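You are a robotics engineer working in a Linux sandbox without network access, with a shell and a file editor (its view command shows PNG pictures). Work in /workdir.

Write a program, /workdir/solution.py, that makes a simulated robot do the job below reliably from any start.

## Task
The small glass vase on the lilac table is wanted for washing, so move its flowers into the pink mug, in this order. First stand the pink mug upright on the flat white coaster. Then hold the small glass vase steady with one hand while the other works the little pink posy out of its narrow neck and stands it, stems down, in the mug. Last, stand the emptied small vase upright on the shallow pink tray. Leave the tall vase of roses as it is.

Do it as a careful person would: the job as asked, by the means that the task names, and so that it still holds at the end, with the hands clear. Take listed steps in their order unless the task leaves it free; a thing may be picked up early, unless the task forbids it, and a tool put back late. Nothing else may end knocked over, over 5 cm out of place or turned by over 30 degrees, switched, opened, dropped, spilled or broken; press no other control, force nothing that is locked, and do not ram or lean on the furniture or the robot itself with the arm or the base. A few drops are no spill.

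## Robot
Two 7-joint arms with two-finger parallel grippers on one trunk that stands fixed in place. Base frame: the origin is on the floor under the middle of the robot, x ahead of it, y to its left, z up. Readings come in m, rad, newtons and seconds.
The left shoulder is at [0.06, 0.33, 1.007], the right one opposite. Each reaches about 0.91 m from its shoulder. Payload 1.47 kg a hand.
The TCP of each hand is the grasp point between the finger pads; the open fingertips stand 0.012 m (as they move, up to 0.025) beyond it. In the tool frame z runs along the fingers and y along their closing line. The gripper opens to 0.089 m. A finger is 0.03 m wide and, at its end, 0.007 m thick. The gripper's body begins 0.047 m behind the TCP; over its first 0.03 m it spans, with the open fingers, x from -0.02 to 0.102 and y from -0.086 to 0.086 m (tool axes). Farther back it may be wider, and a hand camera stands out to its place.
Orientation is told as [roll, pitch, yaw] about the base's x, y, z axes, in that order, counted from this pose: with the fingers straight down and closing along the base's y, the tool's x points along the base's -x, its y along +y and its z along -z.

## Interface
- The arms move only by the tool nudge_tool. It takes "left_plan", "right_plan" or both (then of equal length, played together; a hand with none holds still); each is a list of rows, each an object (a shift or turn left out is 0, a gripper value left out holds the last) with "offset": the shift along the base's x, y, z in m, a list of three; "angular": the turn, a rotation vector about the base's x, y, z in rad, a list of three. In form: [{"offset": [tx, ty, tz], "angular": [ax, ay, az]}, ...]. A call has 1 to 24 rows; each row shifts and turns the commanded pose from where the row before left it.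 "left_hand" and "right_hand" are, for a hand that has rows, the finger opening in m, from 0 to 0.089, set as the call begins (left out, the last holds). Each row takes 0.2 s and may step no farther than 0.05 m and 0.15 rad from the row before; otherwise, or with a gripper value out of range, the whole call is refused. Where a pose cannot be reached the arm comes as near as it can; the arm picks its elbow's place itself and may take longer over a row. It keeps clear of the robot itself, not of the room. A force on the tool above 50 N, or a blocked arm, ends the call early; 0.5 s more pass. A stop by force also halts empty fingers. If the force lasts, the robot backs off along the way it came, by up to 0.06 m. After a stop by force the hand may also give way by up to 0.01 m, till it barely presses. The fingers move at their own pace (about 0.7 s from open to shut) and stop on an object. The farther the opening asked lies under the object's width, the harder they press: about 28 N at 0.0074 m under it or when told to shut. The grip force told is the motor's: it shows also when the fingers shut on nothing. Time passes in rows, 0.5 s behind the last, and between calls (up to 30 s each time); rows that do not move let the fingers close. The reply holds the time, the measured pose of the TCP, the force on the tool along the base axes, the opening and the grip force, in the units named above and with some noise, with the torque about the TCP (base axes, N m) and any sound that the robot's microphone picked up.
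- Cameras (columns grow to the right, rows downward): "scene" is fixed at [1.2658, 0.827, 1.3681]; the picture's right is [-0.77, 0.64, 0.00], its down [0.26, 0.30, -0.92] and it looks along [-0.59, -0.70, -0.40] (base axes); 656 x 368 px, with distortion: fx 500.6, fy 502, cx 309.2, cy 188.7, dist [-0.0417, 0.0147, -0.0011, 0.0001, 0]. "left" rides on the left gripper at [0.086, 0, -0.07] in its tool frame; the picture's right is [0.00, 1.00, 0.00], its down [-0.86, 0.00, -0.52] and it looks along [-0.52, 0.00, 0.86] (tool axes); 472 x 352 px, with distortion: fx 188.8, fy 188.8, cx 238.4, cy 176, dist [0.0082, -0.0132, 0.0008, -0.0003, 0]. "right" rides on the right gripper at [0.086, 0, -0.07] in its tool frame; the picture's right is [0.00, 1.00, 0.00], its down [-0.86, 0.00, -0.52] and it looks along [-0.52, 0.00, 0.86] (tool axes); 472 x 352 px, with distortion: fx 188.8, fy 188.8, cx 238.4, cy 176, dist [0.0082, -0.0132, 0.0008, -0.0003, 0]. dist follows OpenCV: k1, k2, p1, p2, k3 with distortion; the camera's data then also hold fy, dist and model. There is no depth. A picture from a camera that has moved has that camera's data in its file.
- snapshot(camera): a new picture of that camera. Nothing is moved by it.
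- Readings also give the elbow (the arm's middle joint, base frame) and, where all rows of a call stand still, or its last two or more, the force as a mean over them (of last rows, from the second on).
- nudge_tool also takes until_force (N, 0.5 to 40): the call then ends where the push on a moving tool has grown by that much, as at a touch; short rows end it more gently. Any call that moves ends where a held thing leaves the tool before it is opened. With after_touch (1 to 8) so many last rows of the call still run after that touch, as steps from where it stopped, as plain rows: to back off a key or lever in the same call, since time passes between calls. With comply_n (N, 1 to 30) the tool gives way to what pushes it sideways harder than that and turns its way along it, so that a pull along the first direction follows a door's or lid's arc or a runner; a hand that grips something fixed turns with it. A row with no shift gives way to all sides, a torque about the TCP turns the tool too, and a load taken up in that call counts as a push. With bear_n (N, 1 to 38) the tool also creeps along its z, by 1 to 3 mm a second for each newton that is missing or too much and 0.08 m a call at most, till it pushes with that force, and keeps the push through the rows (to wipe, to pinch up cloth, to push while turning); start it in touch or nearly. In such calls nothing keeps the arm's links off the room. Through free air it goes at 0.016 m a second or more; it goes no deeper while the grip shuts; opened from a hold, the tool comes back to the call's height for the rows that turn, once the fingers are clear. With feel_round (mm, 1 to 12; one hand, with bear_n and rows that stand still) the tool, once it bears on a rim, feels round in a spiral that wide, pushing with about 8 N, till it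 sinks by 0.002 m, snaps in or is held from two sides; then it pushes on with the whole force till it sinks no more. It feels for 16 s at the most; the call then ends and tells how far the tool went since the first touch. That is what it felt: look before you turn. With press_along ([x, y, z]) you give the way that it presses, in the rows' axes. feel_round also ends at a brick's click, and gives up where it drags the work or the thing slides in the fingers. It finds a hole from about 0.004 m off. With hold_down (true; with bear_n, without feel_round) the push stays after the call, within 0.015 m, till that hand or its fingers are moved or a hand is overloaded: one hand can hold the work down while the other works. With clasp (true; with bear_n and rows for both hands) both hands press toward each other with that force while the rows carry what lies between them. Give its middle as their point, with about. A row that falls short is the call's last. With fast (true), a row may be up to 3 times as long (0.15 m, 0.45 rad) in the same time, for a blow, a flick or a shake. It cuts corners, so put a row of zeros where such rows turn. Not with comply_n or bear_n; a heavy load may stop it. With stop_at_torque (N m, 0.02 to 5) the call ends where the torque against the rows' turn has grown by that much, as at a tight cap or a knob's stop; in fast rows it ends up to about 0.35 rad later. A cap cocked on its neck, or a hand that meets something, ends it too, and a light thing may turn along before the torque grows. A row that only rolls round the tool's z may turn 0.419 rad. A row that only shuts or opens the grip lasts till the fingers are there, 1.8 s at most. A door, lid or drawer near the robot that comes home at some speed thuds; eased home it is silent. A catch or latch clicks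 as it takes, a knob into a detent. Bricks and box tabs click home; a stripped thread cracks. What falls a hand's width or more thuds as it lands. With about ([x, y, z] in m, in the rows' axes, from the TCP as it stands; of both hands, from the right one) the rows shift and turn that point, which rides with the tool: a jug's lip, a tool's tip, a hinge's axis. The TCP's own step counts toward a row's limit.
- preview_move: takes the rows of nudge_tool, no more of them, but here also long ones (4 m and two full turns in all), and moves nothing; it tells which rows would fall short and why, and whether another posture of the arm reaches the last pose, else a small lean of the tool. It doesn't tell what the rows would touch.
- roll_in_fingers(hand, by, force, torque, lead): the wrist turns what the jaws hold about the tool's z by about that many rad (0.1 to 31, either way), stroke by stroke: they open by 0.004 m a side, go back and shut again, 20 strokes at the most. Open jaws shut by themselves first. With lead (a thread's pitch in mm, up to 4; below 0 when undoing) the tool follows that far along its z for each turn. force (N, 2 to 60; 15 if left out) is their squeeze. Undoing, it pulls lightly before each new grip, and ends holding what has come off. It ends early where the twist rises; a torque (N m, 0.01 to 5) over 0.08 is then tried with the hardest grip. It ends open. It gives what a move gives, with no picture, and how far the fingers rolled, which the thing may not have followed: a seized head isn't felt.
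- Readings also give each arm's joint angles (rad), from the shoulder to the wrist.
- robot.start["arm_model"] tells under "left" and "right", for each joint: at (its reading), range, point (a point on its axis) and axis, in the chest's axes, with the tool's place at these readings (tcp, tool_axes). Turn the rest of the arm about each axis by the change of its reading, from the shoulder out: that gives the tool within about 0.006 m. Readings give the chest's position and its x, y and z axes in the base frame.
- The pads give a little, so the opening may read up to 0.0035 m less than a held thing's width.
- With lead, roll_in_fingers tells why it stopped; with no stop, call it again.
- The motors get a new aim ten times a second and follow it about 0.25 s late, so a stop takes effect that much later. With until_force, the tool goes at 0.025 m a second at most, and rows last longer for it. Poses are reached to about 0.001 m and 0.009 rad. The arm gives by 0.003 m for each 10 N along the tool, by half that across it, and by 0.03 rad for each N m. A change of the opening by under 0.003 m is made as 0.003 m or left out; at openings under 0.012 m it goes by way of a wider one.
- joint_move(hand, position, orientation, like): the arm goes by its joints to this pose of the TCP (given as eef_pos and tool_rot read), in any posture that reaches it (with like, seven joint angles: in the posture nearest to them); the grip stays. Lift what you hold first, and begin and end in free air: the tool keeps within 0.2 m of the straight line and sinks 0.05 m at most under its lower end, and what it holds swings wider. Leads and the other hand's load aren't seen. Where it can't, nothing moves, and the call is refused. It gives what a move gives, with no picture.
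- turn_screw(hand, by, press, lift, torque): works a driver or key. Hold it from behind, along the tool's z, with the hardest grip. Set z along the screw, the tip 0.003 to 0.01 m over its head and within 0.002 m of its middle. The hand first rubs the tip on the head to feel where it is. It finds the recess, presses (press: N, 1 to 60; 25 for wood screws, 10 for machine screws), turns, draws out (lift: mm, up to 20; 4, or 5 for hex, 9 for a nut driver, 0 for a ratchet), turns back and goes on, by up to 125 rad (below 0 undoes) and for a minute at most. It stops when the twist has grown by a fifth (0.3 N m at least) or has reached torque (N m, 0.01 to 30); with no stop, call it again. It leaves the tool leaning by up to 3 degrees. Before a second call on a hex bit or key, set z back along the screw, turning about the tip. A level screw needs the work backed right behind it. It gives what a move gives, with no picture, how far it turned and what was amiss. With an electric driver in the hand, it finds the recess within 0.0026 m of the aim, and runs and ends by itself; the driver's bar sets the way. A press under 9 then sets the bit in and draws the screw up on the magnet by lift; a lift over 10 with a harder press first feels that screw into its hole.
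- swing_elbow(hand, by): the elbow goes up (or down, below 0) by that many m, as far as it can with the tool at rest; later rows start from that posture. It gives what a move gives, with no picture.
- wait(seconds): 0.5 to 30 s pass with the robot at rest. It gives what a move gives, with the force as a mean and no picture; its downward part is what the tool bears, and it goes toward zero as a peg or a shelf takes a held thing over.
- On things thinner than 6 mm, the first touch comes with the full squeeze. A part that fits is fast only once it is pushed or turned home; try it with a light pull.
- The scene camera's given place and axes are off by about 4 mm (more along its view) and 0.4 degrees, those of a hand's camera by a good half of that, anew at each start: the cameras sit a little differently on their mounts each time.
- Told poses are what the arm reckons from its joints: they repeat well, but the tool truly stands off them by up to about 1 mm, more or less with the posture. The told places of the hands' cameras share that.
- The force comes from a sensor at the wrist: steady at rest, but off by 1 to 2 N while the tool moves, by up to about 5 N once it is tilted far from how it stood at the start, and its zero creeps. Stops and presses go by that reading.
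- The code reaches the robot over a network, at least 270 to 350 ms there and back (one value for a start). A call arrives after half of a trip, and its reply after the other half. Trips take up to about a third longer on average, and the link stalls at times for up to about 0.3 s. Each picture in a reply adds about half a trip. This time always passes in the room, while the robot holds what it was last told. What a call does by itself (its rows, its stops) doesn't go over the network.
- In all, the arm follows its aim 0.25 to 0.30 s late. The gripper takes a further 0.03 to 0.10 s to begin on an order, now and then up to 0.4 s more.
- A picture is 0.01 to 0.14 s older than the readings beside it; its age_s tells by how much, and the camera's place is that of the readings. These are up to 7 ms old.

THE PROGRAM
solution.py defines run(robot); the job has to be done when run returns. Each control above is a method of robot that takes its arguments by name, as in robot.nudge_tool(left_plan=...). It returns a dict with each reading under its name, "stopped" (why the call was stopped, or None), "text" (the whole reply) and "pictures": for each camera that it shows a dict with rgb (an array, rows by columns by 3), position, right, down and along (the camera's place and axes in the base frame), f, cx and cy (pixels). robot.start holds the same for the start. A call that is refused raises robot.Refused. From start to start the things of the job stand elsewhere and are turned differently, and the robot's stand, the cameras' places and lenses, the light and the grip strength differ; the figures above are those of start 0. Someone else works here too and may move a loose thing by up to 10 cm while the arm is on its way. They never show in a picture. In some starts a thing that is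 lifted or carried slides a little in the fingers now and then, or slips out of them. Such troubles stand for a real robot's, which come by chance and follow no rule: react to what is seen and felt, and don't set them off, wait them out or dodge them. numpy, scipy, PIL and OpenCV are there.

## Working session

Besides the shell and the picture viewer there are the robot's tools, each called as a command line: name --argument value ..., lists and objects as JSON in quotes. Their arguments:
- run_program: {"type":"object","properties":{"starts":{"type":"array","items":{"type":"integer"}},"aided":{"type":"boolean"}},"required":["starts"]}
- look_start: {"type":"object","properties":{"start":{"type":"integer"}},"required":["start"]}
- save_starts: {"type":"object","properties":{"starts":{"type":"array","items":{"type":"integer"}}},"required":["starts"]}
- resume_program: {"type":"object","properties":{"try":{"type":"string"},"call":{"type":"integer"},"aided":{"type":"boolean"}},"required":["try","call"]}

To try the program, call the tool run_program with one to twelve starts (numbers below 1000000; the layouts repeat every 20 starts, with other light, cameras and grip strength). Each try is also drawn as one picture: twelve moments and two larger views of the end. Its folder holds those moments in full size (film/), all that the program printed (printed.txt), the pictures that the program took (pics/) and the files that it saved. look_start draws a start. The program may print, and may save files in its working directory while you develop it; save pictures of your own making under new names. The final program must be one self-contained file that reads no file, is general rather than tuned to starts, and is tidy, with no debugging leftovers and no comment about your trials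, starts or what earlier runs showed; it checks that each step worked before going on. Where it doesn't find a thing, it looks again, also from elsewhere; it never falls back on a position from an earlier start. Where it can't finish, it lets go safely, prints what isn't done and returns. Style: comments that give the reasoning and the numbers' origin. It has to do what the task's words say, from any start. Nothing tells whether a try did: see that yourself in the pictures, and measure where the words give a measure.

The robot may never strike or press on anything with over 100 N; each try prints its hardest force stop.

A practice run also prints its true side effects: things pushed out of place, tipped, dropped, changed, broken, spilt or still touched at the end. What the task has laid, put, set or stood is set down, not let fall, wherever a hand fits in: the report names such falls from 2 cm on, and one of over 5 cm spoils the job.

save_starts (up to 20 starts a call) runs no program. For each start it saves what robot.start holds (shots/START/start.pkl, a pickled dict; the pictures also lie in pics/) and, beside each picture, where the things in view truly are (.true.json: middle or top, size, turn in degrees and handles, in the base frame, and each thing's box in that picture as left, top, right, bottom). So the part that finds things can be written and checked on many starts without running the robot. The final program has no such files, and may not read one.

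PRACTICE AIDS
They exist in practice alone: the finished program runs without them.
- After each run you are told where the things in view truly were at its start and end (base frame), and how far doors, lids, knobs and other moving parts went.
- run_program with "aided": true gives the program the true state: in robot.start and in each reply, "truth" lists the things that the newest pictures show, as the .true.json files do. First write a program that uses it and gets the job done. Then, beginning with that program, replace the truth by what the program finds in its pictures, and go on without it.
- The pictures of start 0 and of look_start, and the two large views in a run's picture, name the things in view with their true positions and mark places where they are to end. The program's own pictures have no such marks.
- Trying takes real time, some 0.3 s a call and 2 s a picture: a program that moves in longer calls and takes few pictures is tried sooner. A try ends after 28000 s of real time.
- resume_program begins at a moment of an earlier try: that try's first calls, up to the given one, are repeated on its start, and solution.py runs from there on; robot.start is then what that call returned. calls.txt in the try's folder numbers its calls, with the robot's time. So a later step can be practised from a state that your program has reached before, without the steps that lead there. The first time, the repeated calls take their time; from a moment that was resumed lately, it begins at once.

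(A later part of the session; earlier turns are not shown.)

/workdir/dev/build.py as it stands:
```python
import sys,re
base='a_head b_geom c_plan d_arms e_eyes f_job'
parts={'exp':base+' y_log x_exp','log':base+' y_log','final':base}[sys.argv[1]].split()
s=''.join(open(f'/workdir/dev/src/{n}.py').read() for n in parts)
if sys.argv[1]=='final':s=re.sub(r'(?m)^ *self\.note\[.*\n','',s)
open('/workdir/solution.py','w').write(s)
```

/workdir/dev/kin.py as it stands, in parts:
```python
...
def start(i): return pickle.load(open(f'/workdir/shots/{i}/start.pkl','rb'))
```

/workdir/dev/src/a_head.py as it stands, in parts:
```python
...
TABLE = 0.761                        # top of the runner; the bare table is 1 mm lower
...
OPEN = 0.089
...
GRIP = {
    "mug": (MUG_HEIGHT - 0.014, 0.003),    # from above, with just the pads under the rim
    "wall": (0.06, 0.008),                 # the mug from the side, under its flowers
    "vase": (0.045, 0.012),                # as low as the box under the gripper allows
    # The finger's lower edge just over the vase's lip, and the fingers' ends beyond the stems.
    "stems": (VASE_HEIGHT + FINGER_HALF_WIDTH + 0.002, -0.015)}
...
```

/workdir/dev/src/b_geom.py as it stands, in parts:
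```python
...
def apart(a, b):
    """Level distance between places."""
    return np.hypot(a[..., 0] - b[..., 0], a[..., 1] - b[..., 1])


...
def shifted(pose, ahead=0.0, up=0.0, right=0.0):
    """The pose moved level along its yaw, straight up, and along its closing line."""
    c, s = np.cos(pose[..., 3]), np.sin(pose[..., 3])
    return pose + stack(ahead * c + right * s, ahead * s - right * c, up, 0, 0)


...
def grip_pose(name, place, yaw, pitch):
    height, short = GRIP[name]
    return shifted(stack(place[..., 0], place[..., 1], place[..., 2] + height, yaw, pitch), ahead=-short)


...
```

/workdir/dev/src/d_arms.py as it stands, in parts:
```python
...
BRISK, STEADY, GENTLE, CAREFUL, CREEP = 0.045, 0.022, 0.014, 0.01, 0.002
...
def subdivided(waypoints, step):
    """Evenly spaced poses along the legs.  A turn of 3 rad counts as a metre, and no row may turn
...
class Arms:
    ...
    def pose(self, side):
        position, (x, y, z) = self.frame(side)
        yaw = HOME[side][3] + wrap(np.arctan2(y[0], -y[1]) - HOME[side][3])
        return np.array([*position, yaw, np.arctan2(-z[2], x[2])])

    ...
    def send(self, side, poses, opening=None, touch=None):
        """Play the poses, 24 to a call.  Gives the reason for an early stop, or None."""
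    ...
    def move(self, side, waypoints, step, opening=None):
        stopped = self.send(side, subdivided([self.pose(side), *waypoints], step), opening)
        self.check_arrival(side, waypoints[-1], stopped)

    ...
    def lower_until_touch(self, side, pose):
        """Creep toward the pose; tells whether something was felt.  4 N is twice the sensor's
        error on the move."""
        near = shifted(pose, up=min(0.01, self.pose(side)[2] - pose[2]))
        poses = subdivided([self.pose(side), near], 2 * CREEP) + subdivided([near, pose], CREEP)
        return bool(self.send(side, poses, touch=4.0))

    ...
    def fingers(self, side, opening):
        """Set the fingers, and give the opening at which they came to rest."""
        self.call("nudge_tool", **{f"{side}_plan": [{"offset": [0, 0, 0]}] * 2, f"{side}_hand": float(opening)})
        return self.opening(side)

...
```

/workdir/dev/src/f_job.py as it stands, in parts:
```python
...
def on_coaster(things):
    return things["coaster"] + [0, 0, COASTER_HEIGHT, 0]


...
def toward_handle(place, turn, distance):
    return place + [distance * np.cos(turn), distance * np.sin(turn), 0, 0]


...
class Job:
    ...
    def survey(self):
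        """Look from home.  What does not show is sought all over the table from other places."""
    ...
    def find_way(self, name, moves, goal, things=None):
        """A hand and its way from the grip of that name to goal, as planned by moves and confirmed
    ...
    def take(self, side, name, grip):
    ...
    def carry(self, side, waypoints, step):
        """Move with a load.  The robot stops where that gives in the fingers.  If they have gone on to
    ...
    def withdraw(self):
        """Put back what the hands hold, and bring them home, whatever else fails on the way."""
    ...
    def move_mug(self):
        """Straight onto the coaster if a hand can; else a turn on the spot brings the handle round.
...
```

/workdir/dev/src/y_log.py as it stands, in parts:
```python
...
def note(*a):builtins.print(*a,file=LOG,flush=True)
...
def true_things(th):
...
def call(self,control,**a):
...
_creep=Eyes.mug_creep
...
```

```bash
cd /workdir/dev; export OMP_NUM_THREADS=1; python creep.py 033 | cut -c1-230; cat > src/x_exp.py <<'EOF'

LIMIT=400
def trials(job,side,yaw,pitch,home,rng):
    A=job.arms
    def rows(*moves):
        plan=[{'offset':[0,0,dz/1000/n]} for dz,n in moves for _ in range(n)]
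        A.call('nudge_tool',**{side+'_plan':plan});return A.readings[side+'_force'][2]
    def regrip():
        T=true_things(TH);grip=grip_pose('mug',np.r_[T['mug'][:2],TABLE+.004,0],yaw,pitch)
        if apart(grip,A.pose(side))>0.003:A.move(side,[grip],CAREFUL,None)
        A.fingers(side,.07)
    def seat(first):
        if not first:
            regrip();d=(home-true_things(TH)['coaster'])[:2]
            if np.hypot(*d)>.012:
                p=shifted(A.pose(side),up=-.002);q=p.copy();q[:2]+=d;A.send(side,subdivided([A.pose(side),p,q],.003))
            A.send(side,subdivided([A.pose(side),shifted(A.pose(side),up=.01)],0.01))
        A.call('snapshot',camera=side);T=true_things(TH)
        p=A.pose(side);p[:2]+=(toward_handle(T['coaster'],T['mug'][3],-.006)-T['mug'])[:2]
        A.send(side,subdivided([A.pose(side),p],CAREFUL))
        p[2]=TABLE+GRIP['mug'][0];A.lower_until_touch(side,p)
    def watch(m,F=0):
        f=A.readings[side+'_force'][2];A.fingers(side,OPEN);f0=A.readings[side+'_force'][2]
        c=_creep(job.eyes,side,true_things(TH)['mug']);T=true_things(TH);h=T['mug'][3];R=np.array([[np.cos(h),-np.sin(h)],[np.sin(h),np.cos(h)]])
        note('## X %s px %.2f Fmid %.1f Fend %.1f off%s at%s'%(m,c,F and F-f0,f-f0,np.round(R.T@(T['mug']-T['coaster'])[:2]*1000).astype(int),np.round(1000*T['coaster'][:2]).astype(int)))
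        return c>.25
    seat(True);rocking=watch('-')
    for m in [m for k in range(9) for m in rng.permutation(['L1','L2','L3','H','W'])]:
        while not rocking or apart(true_things(TH)['coaster'],home)>.04:
            seat(False);rocking=watch('-')
        regrip();F=0
        if m=='L1':F=rows((2,2),(0,2));rows((-2,6))
        if m=='L2':F=rows((5,3),(0,2));rows((-5,12))
        if m=='L3':F=rows((2,2),(0,2))
        if m=='H':F=rows((-9,4),(0,3));rows((9,10))
        if m=='W':F=rows((0,14))
        rocking=watch(m,F)
def _run(robot):
    job=Job(robot);A=job.arms;job.made_room=True;job.survey()
    th=job.things
    for k in range(4):
        try:
            job.survey();found=job.find_way('mug',mug_moves,on_coaster(job.things))
            if not found:job.move_mug();continue
            side,way=found
            grip=job.take(side,'mug',way[0]);job.carry(side,[shifted(grip,up=.038),*way[2:-1]],STEADY);break
        except Trouble as t:note('##',t);job.withdraw()
    yaw,pitch=way[-1][3:];home=true_things(TH)['coaster']-[.02,.015,0,0]
    rng=np.random.default_rng(int(robot.start['pictures']['scene']['rgb'].sum()))
    try:trials(job,side,yaw,pitch,home,rng)
    except Trouble as t:note('##',t)
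EOF
python build.py exp
```

```text
033_62 at(877 18) h40 rel9 off[2 -3]: 12s c[26 -1]+6° o[6 -2] 21s c[44 -3]+10° o[6 -2]
033_64 at(778 -110) h40 rel38 off[-3 1]: 11s c[0 0]+0° o[1 2] 20s c[0 0]+0° o[1 2] 35s c[6 13]+0° o[-3 2] 52s c[7 43]+3° o[-3 1] 80s c[8 65]+3° o[1 2] 120s c[0 28]+3° o[-2 1]
033_66 at(755 -68) h41 rel84 off[-11 -3]: 10s c[0 0]+0° o[-11 -3] 22s c[0 0]+0° o[-11 -3] 37s c[3 6]+1° o[-12 -2] 54s c[5 16]+0° o[-12 -2] 81s c[5 24]-1° o[-12 -1]
033_69 at(809 -70) h6 rel4 off[-5 3]: 10s c[5 12]+0° o[-4 3] 20s c[11 25]+2° o[-5 3] 37s c[25 55]+4° o[-5 3] 50s c[32 77]+4° o[-4 3]
033_70 at(874 -125) h24 rel29 off[-8 0]: 10s c[-1 4]+1° o[-9 0] 20s c[0 10]+2° o[-9 0] 36s c[-3 19]+4° o[-9 0] 52s c[-3 23]+5° o[-8 0] 81s c[-5 54]+10° o[-8 0]
033_71 at(886 -115) h34 rel49 off[-7 0]: 11s c[8 5]+0° o[-5 0] 21s c[12 15]+1° o[-7 -1] 38s c[12 15]+1° o[-3 -2] 51s c[12 15]+1° o[-3 -2] 83s c[12 15]+1° o[-3 -2]
033_73 at(708 -131) h36 rel53 off[-3 -2]: 11s c[1 -1]-5° o[-3 -1] 21s c[1 -1]-5° o[-3 -1] 37s c[1 -1]-5° o[-3 -1] 51s c[1 -1]-5° o[-3 -1] 80s c[1 -1]-5° o[-3 -1] 122s c[1 -1]-5° o[-3 -1]
033_75 at(841 -110) h27 rel79 off[-6 0]: 11s c[6 2]+2° o[-6 1] 20s c[14 0]+2° o[-6 0] 38s c[23 5]+2° o[-4 -2] 52s c[23 5]+2° o[-4 -2] 80s c[41 2]+4° o[-6 0] 122s c[60 -3]+6° o[-5 0]
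033_77 at(834 -75) h69 rel87 off[-4 -3]: 10s c[22 1]-1° o[-4 -2] 23s c[52 -2]-2° o[-5 -2] 35s c[74 0]-18° o[-9 -3] 50s c[105 -4]-45° o[-13 -4] 82s c[131 -15]-65° o[-16 0]
033_78 at(786 -64) h45 rel46 off[-2 -1]: 11s c[2 7]+0° o[-2 0] 21s c[2 7]+0° o[-2 0] 39s c[2 7]+0° o[-2 0] 50s c[2 7]+0° o[-2 0] 82s c[2 7]+0° o[-2 0]
033_79 at(700 -73) h44 rel15 off[-2 0]: 10s c[3 15]+0° o[-2 0] 20s c[3 28]+1° o[-1 1] 35s c[7 54]+3° o[-3 0]
033_83 at(821 -59) h52 rel47 off[-4 0]: 11s c[1 12]-1° o[-3 0] 20s c[10 13]-2° o[-3 -1] 38s c[10 13]-2° o[-3 -1] 50s c[10 13]-2° o[-3 -1] 80s c[10 13]-2° o[-6 1]
```

run_program --starts '[69,83]' --aided true

```text
start 69: the program ran to its end; ended at 401 s after 293 calls; force stops 0; side effects: none; picture: runs/034_start69/film.png
truly, at the start (base frame, m): mug middle [0.489, 0.081, 0.808], turned -68.0 degrees; coaster middle [0.809, -0.07, 0.763], turned 10.0 degrees; small glass vase middle [0.75, 0.04, 0.795], turned -90.0 degrees; pink posy middle [0.75, 0.034, 0.835], turned -90.0 degrees; staff mug top [0.482, 0.098, 0.768], turned -68.0 degrees; nib drying tray middle [0.65, 0.22, 0.768], turned -90.0 degrees
truly, at the end (base frame, m): mug middle [0.805, -0.083, 0.812], turned -1.0 degrees; coaster middle [0.794, -0.084, 0.763], turned 4.0 degrees; small glass vase middle [0.75, 0.04, 0.795], turned -90.0 degrees; pink posy middle [0.75, 0.034, 0.835], turned -90.0 degrees; staff mug top [0.788, -0.083, 0.772], turned -1.0 degrees; nib drying tray middle [0.65, 0.221, 0.768], turned -90.0 degrees
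cut off

start 83: the program ran to its end; ended at 402 s after 272 calls; force stops 0; side effects: staff mug is still touched; picture: runs/034_start83/film.png
truly, at the start (base frame, m): mug middle [0.503, -0.165, 0.809], turned 151.0 degrees; coaster middle [0.821, -0.059, 0.763], turned 99.0 degrees; small glass vase middle [0.75, 0.04, 0.795], turned -90.0 degrees; pink posy middle [0.75, 0.034, 0.835], turned -90.0 degrees; staff mug top [0.519, -0.174, 0.768], turned 151.0 degrees; nib drying tray middle [0.65, 0.22, 0.768], turned -90.0 degrees
truly, at the end (base frame, m): mug middle [0.818, -0.063, 0.812], turned 49.0 degrees; coaster middle [0.807, -0.072, 0.763], turned 91.0 degrees; small glass vase middle [0.75, 0.04, 0.795], turned -90.0 degrees; pink posy middle [0.75, 0.034, 0.835], turned -90.0 degrees; staff mug top [0.806, -0.076, 0.772], turned 49.0 degrees; nib drying tray middle [0.65, 0.22, 0.768], turned -90.0 degrees
cut off
```

```bash
cd /workdir; grep -h "##" runs/034_*/log.txt | cut -c4-90
```

```text
X - px 3.94 Fmid 0.0 Fend -1.8 off[-6  1] at[813 -72]
X H px 5.67 Fmid 9.8 Fend 2.6 off[-6  2] at[816 -75]
X L2 px 5.79 Fmid -3.0 Fend -2.0 off[-6  1] at[819 -65]
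X L1 px 6.07 Fmid -1.3 Fend 0.1 off[-5  1] at[821 -55]
X - px 6.69 Fmid 0.0 Fend -1.5 off[-6  0] at[811 -69]
X W px 0.03 Fmid 0.1 Fend 0.1 off[-6  2] at[811 -69]
X - px 3.49 Fmid 0.0 Fend -1.2 off[-6  0] at[796 -83]
X L3 px 4.76 Fmid -3.2 Fend -3.2 off[-6 -1] at[800 -82]
X H px 0.06 Fmid 10.8 Fend 0.8 off[-6 -1] at[800 -81]
X - px 2.85 Fmid 0.0 Fend -1.0 off[-6 -1] at[803 -80]
X L3 px 0.04 Fmid -2.0 Fend -2.0 off[-7  0] at[803 -80]
X - px 2.64 Fmid 0.0 Fend -1.4 off[-6 -1] at[792 -82]
X L2 px 2.00 Fmid -2.7 Fend -1.3 off[-7  1] at[795 -81]
X L1 px 4.36 Fmid -2.6 Fend -0.1 off[-8  1] at[798 -75]
X W px 3.01 Fmid 0.0 Fend 0.0 off[-7  1] at[800 -67]
X L3 px 3.79 Fmid -2.8 Fend -2.8 off[-7  2] at[802 -61]
X W px 0.11 Fmid 0.3 Fend 0.3 off[-8  1] at[803 -58]
X - px 0.03 Fmid 0.0 Fend 0.8 off[-8 -1] at[792 -83]
X - px 3.90 Fmid 0.0 Fend -1.8 off[-5 -1] at[796 -84]
X L2 px 4.41 Fmid -3.3 Fend -1.9 off[-6  0] at[802 -84]
X H px 4.93 Fmid 10.0 Fend 0.5 off[-6  0] at[806 -87]
X L1 px 4.68 Fmid -1.4 Fend 0.2 off[-6 -1] at[811 -87]
X L2 px 4.14 Fmid -2.9 Fend -1.2 off[-7 -1] at[815 -91]
X L1 px 0.04 Fmid -3.3 Fend -0.3 off[-7  0] at[815 -90]
X - px 4.84 Fmid 0.0 Fend -1.6 off[-7 -1] at[793 -91]
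X H px 0.03 Fmid 9.4 Fend 1.2 off[-6 -1] at[792 -90]
X - px 5.04 Fmid 0.0 Fend -1.1 off[-7 -1] at[796 -94]
X W px 0.01 Fmid 2.6 Fend 2.6 off[-6  0] at[795 -93]
X - px 3.56 Fmid 0.0 Fend -1.8 off[-5 -1] at[799 -94]
X L3 px 0.06 Fmid -3.0 Fend -3.0 off[-5  1] at[799 -94]
X - px 5.90 Fmid 0.0 Fend -1.1 off[-6 -1] at[791 -91]
X L3 px 0.16 Fmid -2.7 Fend -2.7 off[-6  0] at[790 -91]
X - px 5.26 Fmid 0.0 Fend -1.3 off[-7  1] at[792 -87]
cut off
X - px 0.07 Fmid 0.0 Fend 1.3 off[-6 -1] at[821 -60]
X - px 6.02 Fmid 0.0 Fend -0.9 off[-6 -1] at[809 -71]
X L2 px 5.51 Fmid -3.0 Fend -3.1 off[-5 -1] at[817 -71]
X L1 px 6.27 Fmid -1.8 Fend 0.4 off[-6  0] at[826 -69]
X W px 6.35 Fmid 0.3 Fend 0.3 off[-6  0] at[834 -68]
X L3 px 0.02 Fmid -0.6 Fend -0.6 off[-6  0] at[838 -68]
X - px 2.54 Fmid 0.0 Fend -1.4 off[-6 -1] at[836 -72]
X H px 3.49 Fmid 7.8 Fend 1.2 off[-6 -1] at[843 -72]
X - px 2.81 Fmid 0.0 Fend -1.1 off[-6 -1] at[804 -72]
X H px 4.68 Fmid 9.5 Fend 1.3 off[-6  0] at[810 -72]
X L1 px 4.47 Fmid -2.6 Fend 0.0 off[-5 -1] at[810 -66]
X W px 5.62 Fmid 0.0 Fend 0.0 off[-5  0] at[818 -66]
X L3 px 0.05 Fmid -3.3 Fend -3.3 off[-5  0] at[818 -66]
X - px 3.44 Fmid 0.0 Fend -1.0 off[-6 -1] at[812 -73]
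X L2 px 5.14 Fmid -2.5 Fend -2.7 off[-6 -1] at[819 -73]
X H px 0.13 Fmid 8.1 Fend 0.7 off[-5 -1] at[818 -74]
X - px 6.16 Fmid 0.0 Fend -0.6 off[-6  0] at[809 -76]
X L1 px 4.46 Fmid -2.7 Fend -0.6 off[-7 -1] at[817 -74]
X W px 0.06 Fmid 0.0 Fend 0.0 off[-6  0] at[819 -73]
X - px 6.19 Fmid 0.0 Fend -1.2 off[-6  0] at[809 -72]
X L2 px 5.34 Fmid -3.0 Fend -2.7 off[-6 -1] at[812 -69]
X L3 px 5.94 Fmid -3.0 Fend -3.0 off[-6  0] at[821 -69]
X L1 px 0.23 Fmid -2.8 Fend 0.0 off[-6  0] at[822 -69]
X - px 2.43 Fmid 0.0 Fend -1.0 off[-6  0] at[809 -69]
X L2 px 4.49 Fmid -2.9 Fend -1.5 off[-4  0] at[810 -65]
X H px 3.46 Fmid 8.1 Fend -0.1 off[-6  0] at[812 -58]
X L3 px 3.98 Fmid -2.3 Fend -2.3 off[-5  1] at[812 -51]
X W px 0.01 Fmid 0.1 Fend 0.1 off[-5  0] at[812 -51]
X - px 1.65 Fmid 0.0 Fend -0.3 off[-6 -1] at[804 -73]
X L1 px 1.59 Fmid -3.2 Fend 0.0 off[-5 -1] at[806 -73]
cut off
```

```bash
cd /workdir; for r in 033_start64 033_start66 033_start75; do echo == $r; awk '/## creep 0.0/{f=1} f' runs/$r/log.txt | grep -v "^look" | sed -E 's/ (mug|posy|vase)\[[^]]*\] y-?[0-9]+ t[0-9]+//g; s/REL.*//; s/\(([0-9-]+ [0-9-]+ [0-9]+) y[^)]*\)/(\1)/' | grep -v "^   snap *$" | head -n 27 | cut -c1-130; done
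```

```text
== 033_start64
## creep 0.03 off[-2  1]
53 79s deliver/leave r (735 -141 915) o89 F[-1, 0, 0]
54 82s leave/go_home r (429 -270 1040) o89 F[0, 0, 0]
55 83s leave/go_home r (430 -270 1040) o89 F[0, 0, 0]
61 88s take/approach l (561 127 994) o89 F[0, 0, 0]
65 92s take/approach l (561 126 831) o89 F[0, 0, 0]
69 97s move_posy/take l (606 59 806) o89 F[0, 0, 0] coa[781 -107 763] y78 t0
70 99s take/fingers l (606 59 806) o55 F[0, 0, 0]
71 101s move_posy/lower_until_touch l (606 59 806) o55 F[0, 0, 1] STOP:touch coa[783 -101 763] y78 t0
72 103s pull_posy_out/approach r (577 -20 1000) o62 F[0, 0, 0] coa[784 -97 763] y78 t0
   snap  coa[783 -94 763] y79 t0
76 107s pull_posy_out/approach r (577 -24 843) o62 F[0, 0, 1] coa[783 -89 763] y79 t0 
   snap  coa[783 -86 763] y80 t0
80 112s move_posy/pull_posy_out r (618 63 846) o62 F[-1, 0, 0] coa[785 -81 763] y80 t0 
81 115s pull_posy_out/fingers r (619 63 846) o30 F[-1, 0, 1] coa[785 -77 763] y80 t0 
82 120s pull_posy_out/carry r (614 43 924) o27 F[0, 0, 0] coa[785 -67 763] y81 t0 
86 124s stand_posy_in_mug/carry r (781 -73 955) o27 F[0, 0, 0] coa[787 -56 763] y81 t0 
   snap  coa[787 -52 763] y81 t0
90 129s stand_posy_in_mug/carry r (782 -59 877) o27 F[0, 0, 0] coa[786 -45 763] y81 t0 
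91 131s stand_posy_in_mug/carry r (775 -69 878) o26 F[0, 1, 0] 
92 132s stand_posy_in_mug/fingers r (775 -70 877) o55 F[0, 0, 0] 
93 134s stand_posy_in_mug/fingers r (775 -70 877) o89 F[0, 0, 0] 
94 136s stand_posy_in_mug/straddle r (774 -69 849) o89 F[0, 0, 0] 
95 139s stand_posy_in_mug/leave r (712 -141 849) o89 F[0, 0, 0] 
96 142s leave/go_home r (429 -270 1039) o89 F[0, 0, 0]
101 148s deliver/carry l (651 192 841) o55 F[0, 0, -2]
105 151s set_down/carry l (647 188 842) o55 F[0, 1, -1]
== 033_start66
## creep 0.05 off[-12  -2]
54 79s deliver/leave r (719 -115 916) o89 F[0, 0, 0]
55 82s leave/go_home r (430 -270 1040) o89 F[0, 0, 0]
61 87s take/approach l (580 117 994) o89 F[-2, 2, 1]
65 91s take/approach l (581 118 832) o89 F[-2, 2, 1]
69 96s move_posy/take l (629 57 806) o89 F[-2, 2, 1]
70 98s take/fingers l (629 57 806) o58 F[-2, 2, 1]
71 100s move_posy/lower_until_touch l (630 57 806) o58 F[-2, 1, 2] STOP:touch
72 102s pull_posy_out/approach r (609 -28 998) o62 F[0, 0, 0]
   snap  coa[757 -65 763] y36 t0
76 106s pull_posy_out/approach r (605 -25 845) o62 F[0, 0, 0] coa[758 -62 763] y36 t0 
80 111s move_posy/pull_posy_out r (642 62 846) o62 F[0, 0, 0] coa[759 -57 763] y35 t0 
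81 113s pull_posy_out/fingers r (642 61 846) o33 F[0, 0, 0] 
82 118s pull_posy_out/carry r (639 42 925) o33 F[0, 0, 0] coa[760 -52 763] y35 t0 
86 123s stand_posy_in_mug/carry r (748 -69 955) o33 F[0, 0, 0] 
   snap  coa[761 -49 763] y34 t0
90 127s stand_posy_in_mug/carry r (749 -66 878) o33 F[0, 0, 0] coa[760 -44 763] y34 t0 
91 129s stand_posy_in_mug/carry r (740 -74 876) o33 F[0, 1, 0] 
92 130s stand_posy_in_mug/fingers r (740 -74 876) o55 F[0, 0, 0] 
93 132s stand_posy_in_mug/fingers r (740 -74 876) o89 F[0, 0, 0] 
94 134s stand_posy_in_mug/straddle r (740 -74 849) o89 F[0, 0, 0] 
95 137s stand_posy_in_mug/leave r (679 -147 849) o89 F[0, 0, 0] 
96 140s leave/go_home r (430 -271 1040) o89 F[0, 0, 0]
101 147s deliver/carry l (646 221 842) o58 F[-2, 1, -1]
105 150s set_down/carry l (649 227 842) o58 F[-2, 1, -1]
106 153s set_down/lower_until_touch l (650 228 810) o58 F[-2, 1, 1] STOP:touch
107 155s leave/fingers l (649 228 810) o89 F[-1, 1, 1]
== 033_start75
## creep 0.01 off[-6  1]
84 118s deliver/leave r (820 -152 911) o89 F[-1, 0, 0]
85 122s leave/go_home r (431 -269 1040) o89 F[-1, 0, 0]
86 127s leave/go_home r (430 -270 1040) o89 F[0, 0, 0]
92 132s take/approach l (535 152 994) o89 F[0, 0, 0]
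96 136s take/approach l (534 149 830) o89 F[0, 0, 0]
100 142s move_posy/take l (582 84 807) o89 F[1, 0, 0]
101 144s take/fingers l (582 84 807) o57 F[0, 0, 0]
102 145s move_posy/lower_until_touch l (583 84 807) o57 F[1, 0, 1] STOP:touch
103 148s pull_posy_out/approach r (557 4 1000) o62 F[0, -1, 0] coa[869 -106 763] y-72 t0
   snap  coa[872 -108 763] y-72 t0
107 152s pull_posy_out/approach r (557 1 843) o62 F[0, -1, 0] coa[876 -112 763] y-71 t0 
111 158s move_posy/pull_posy_out r (596 87 846) o62 F[0, -1, 0] coa[881 -112 763] y-71 t0 
112 160s pull_posy_out/fingers r (596 87 846) o33 F[0, -1, 0] coa[882 -108 763] y-70 t0 
113 165s pull_posy_out/carry r (591 68 924) o33 F[0, 0, 0] coa[886 -108 763] y-69 t0 
   snap  coa[889 -110 763] y-69 t0
117 171s stand_posy_in_mug/carry r (876 -114 956) o33 F[-1, 0, 0] coa[895 -111 763] y-69 t0 
121 176s stand_posy_in_mug/carry r (887 -118 877) o33 F[0, 0, 0] coa[901 -113 763] y-68 t0 
122 178s stand_posy_in_mug/carry r (877 -126 878) o33 F[0, 0, -1] 
123 179s stand_posy_in_mug/fingers r (877 -126 877) o54 F[0, 0, 0] 
124 181s stand_posy_in_mug/fingers r (877 -126 877) o89 F[0, -1, 0] 
125 183s stand_posy_in_mug/straddle r (877 -126 849) o89 F[0, -1, 0] 
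126 186s stand_posy_in_mug/leave r (808 -192 849) o89 F[0, -1, 0] 
127 190s leave/go_home r (430 -271 1039) o89 F[0, 0, 0]
132 196s deliver/carry l (697 174 842) o57 F[0, 0, -1]
136 202s set_down/lower_until_touch l (696 172 811) o57 F[1, 0, 0] STOP:touch tray[704 169 768] y-90 t1
137 203s leave/fingers l (696 171 811) o88 F[0, 0, 0]
```

```bash
cd /workdir; grep -A22 "pull_posy_out/approach" runs/033_start70/log.txt | tail -n 24 | cut -c1-250; echo; grep -B4 "Starting over" runs/033_start73/log.txt | head -n 12 | cut -c1-200; for r in 71 78 83; do grep "take/fingers l" runs/033_start$r/log.txt | tail -n 1 | cut -c1-80; done
```

```text
look 15  h 2,9 m 2,-4 v* -1,3 t 3,-3 c -1,-6 -9°
112 149s pull_posy_out/approach r (744 9 844 y58 p-0) o61 F[-1, -1, -1] mug[878 -71 813] y30 t0 coa[869 -77 763] y62 t0 REL(f77 s1 u-8) t0
look 16  h -1,2 m 2,-2 v* -1,1 t -2,-3 c -2,-3 -9°
116 154s move_posy/pull_posy_out r (793 90 845 y58 p0) o62 F[-1, -1, -1] mug[878 -65 812] y31 t0 coa[869 -71 763] y63 t0 posy[797 81 840] y-75 t20 REL(f-1 s4 u-5) t20
117 157s pull_posy_out/fingers r (796 87 848 y58 p-0) o37 F[5, -2, 1] vase[785 78 797] y-73 t6 posy[796 88 848] y-93 t26 REL(f6 s-4 u-0) t26
118 162s pull_posy_out/carry r (783 74 922 y58 p0) o18 F[-1, -1, -1] vase[785 79 798] y-68 t12 posy[785 81 927] y-114 t4 REL(f13 s-3 u5) t4
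   snap  mug[880 -62 813] y31 t0 coa[871 -68 763] y64 t0
look 17  h* 2,-0 m 2,-4 v* 1,-1 t -1,-2 c -2,-6 -11°
122 166s stand_posy_in_mug/carry r (861 -80 955 y47 p0) o18 F[-1, 0, -1] mug[880 -54 813] y32 t0 coa[871 -60 763] y65 t0 posy[864 -73 960] y-125 t3 REL(f13 s-3 u5) t3
look 18  h* 2,-1 m 3,-4 v* 1,-0 t -0,-2 c -1,-6 -12°
126 171s stand_posy_in_mug/carry r (860 -72 877 y47 p0) o18 F[-1, 0, -1] mug[880 -49 813] y32 t0 coa[871 -55 763] y65 t0 posy[864 -65 882] y-125 t3 REL(f13 s-3 u5) t3
127 172s stand_posy_in_mug/carry r (853 -81 878 y47 p0) o18 F[-1, 0, -1] posy[856 -75 883] y-125 t3 REL(f13 s-3 u5) t3
128 174s stand_posy_in_mug/fingers r (853 -81 878 y47 p0) o54 F[-1, 0, -1] mug[880 -46 812] y32 t0 posy[855 -77 873] y-111 t5 REL(f10 s-3 u-5) t5
129 176s stand_posy_in_mug/fingers r (853 -81 878 y47 p0) o89 F[-1, 0, -1] posy[883 -66 867] y178 t44 REL(f36 s16 u-11) t44
130 178s stand_posy_in_mug/straddle r (853 -81 848 y47 p0) o89 F[-1, 0, -1] posy[882 -66 866] y-180 t43 REL(f35 s15 u18) t43
131 181s stand_posy_in_mug/leave r (788 -150 848 y47 p-0) o89 F[-1, 0, -1] REL(f130 s15 u18) t43
132 185s leave/go_home r (430 -269 1040 y32 p36) o89 F[0, 0, 0]
look 19  h 42,-3 BAD m 4,-5 -5° v* 1,-2 t 1,-2 c 0,-6 -12°
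## Starting over: the posy did not stay in the mug.
136 188s leave/fingers l (782 89 804 y-68 p7) o88 F[0, 0, 2] vase[790 75 795] y-76 t0
137 191s withdraw/leave l (751 164 830 y-68 p7) o88 F[0, 0, 0]
138 195s leave/go_home l (430 270 1040 y-32 p36) o88 F[0, 0, 0]
look 20  h 41,-5 BAD m 5,-3 v 2,-0 t 1,-1 c 1,-4 -12°
## Not done: the posy is not in the mug; the small vase is not on the tray; the coaster has crept from its place; the posy has fallen.

41 60s leave/go_home r (430 -269 1041 y32 p36) o89 F[0, 1, 1]
look 5  h 4,6 m 4,1 v 1,2 t 1,1 c 4,2 7°
47 65s take/approach l (740 184 995 y-83 p7) o89 F[-2, 2, 2]
look 6  h 3,7 m 3,1 v 1,2 t 8,14 BAD c 3,1 6°
## Starting over: something is in the left hand's way.
51 70s leave/go_home l (430 269 1038 y-32 p36) o89 F[-1, 2, 1]
look 7  h -2,6 m 4,1 v 0,2 t -1,1 c 4,1 7°
57 74s take/approach l (740 183 996 y-84 p7) o89 F[-1, 3, 3]
look 8  h -1,9 m 3,1 v 1,3 t 9,14 BAD c 3,1 6°
## Starting over: something is in the left hand's way.
61 79s leave/go_home l (429 271 1038 y-31 p36) o89 F[-1, 1, 1]
look 9  h -3,6 m 4,1 v 0,2 t -0,1 c 4,2 7°
88 124s take/fingers l (652 258 806 y-42 p7) o56 F[0, 0, 0]
80 117s take/fingers l (627 83 806 y-43 p7) o58 F[-8, -1, -3]
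65 85s take/fingers l (746 55 806 y-87 p7) o56 F[0, 1, 0] vase[746 39 795] y-90 
```

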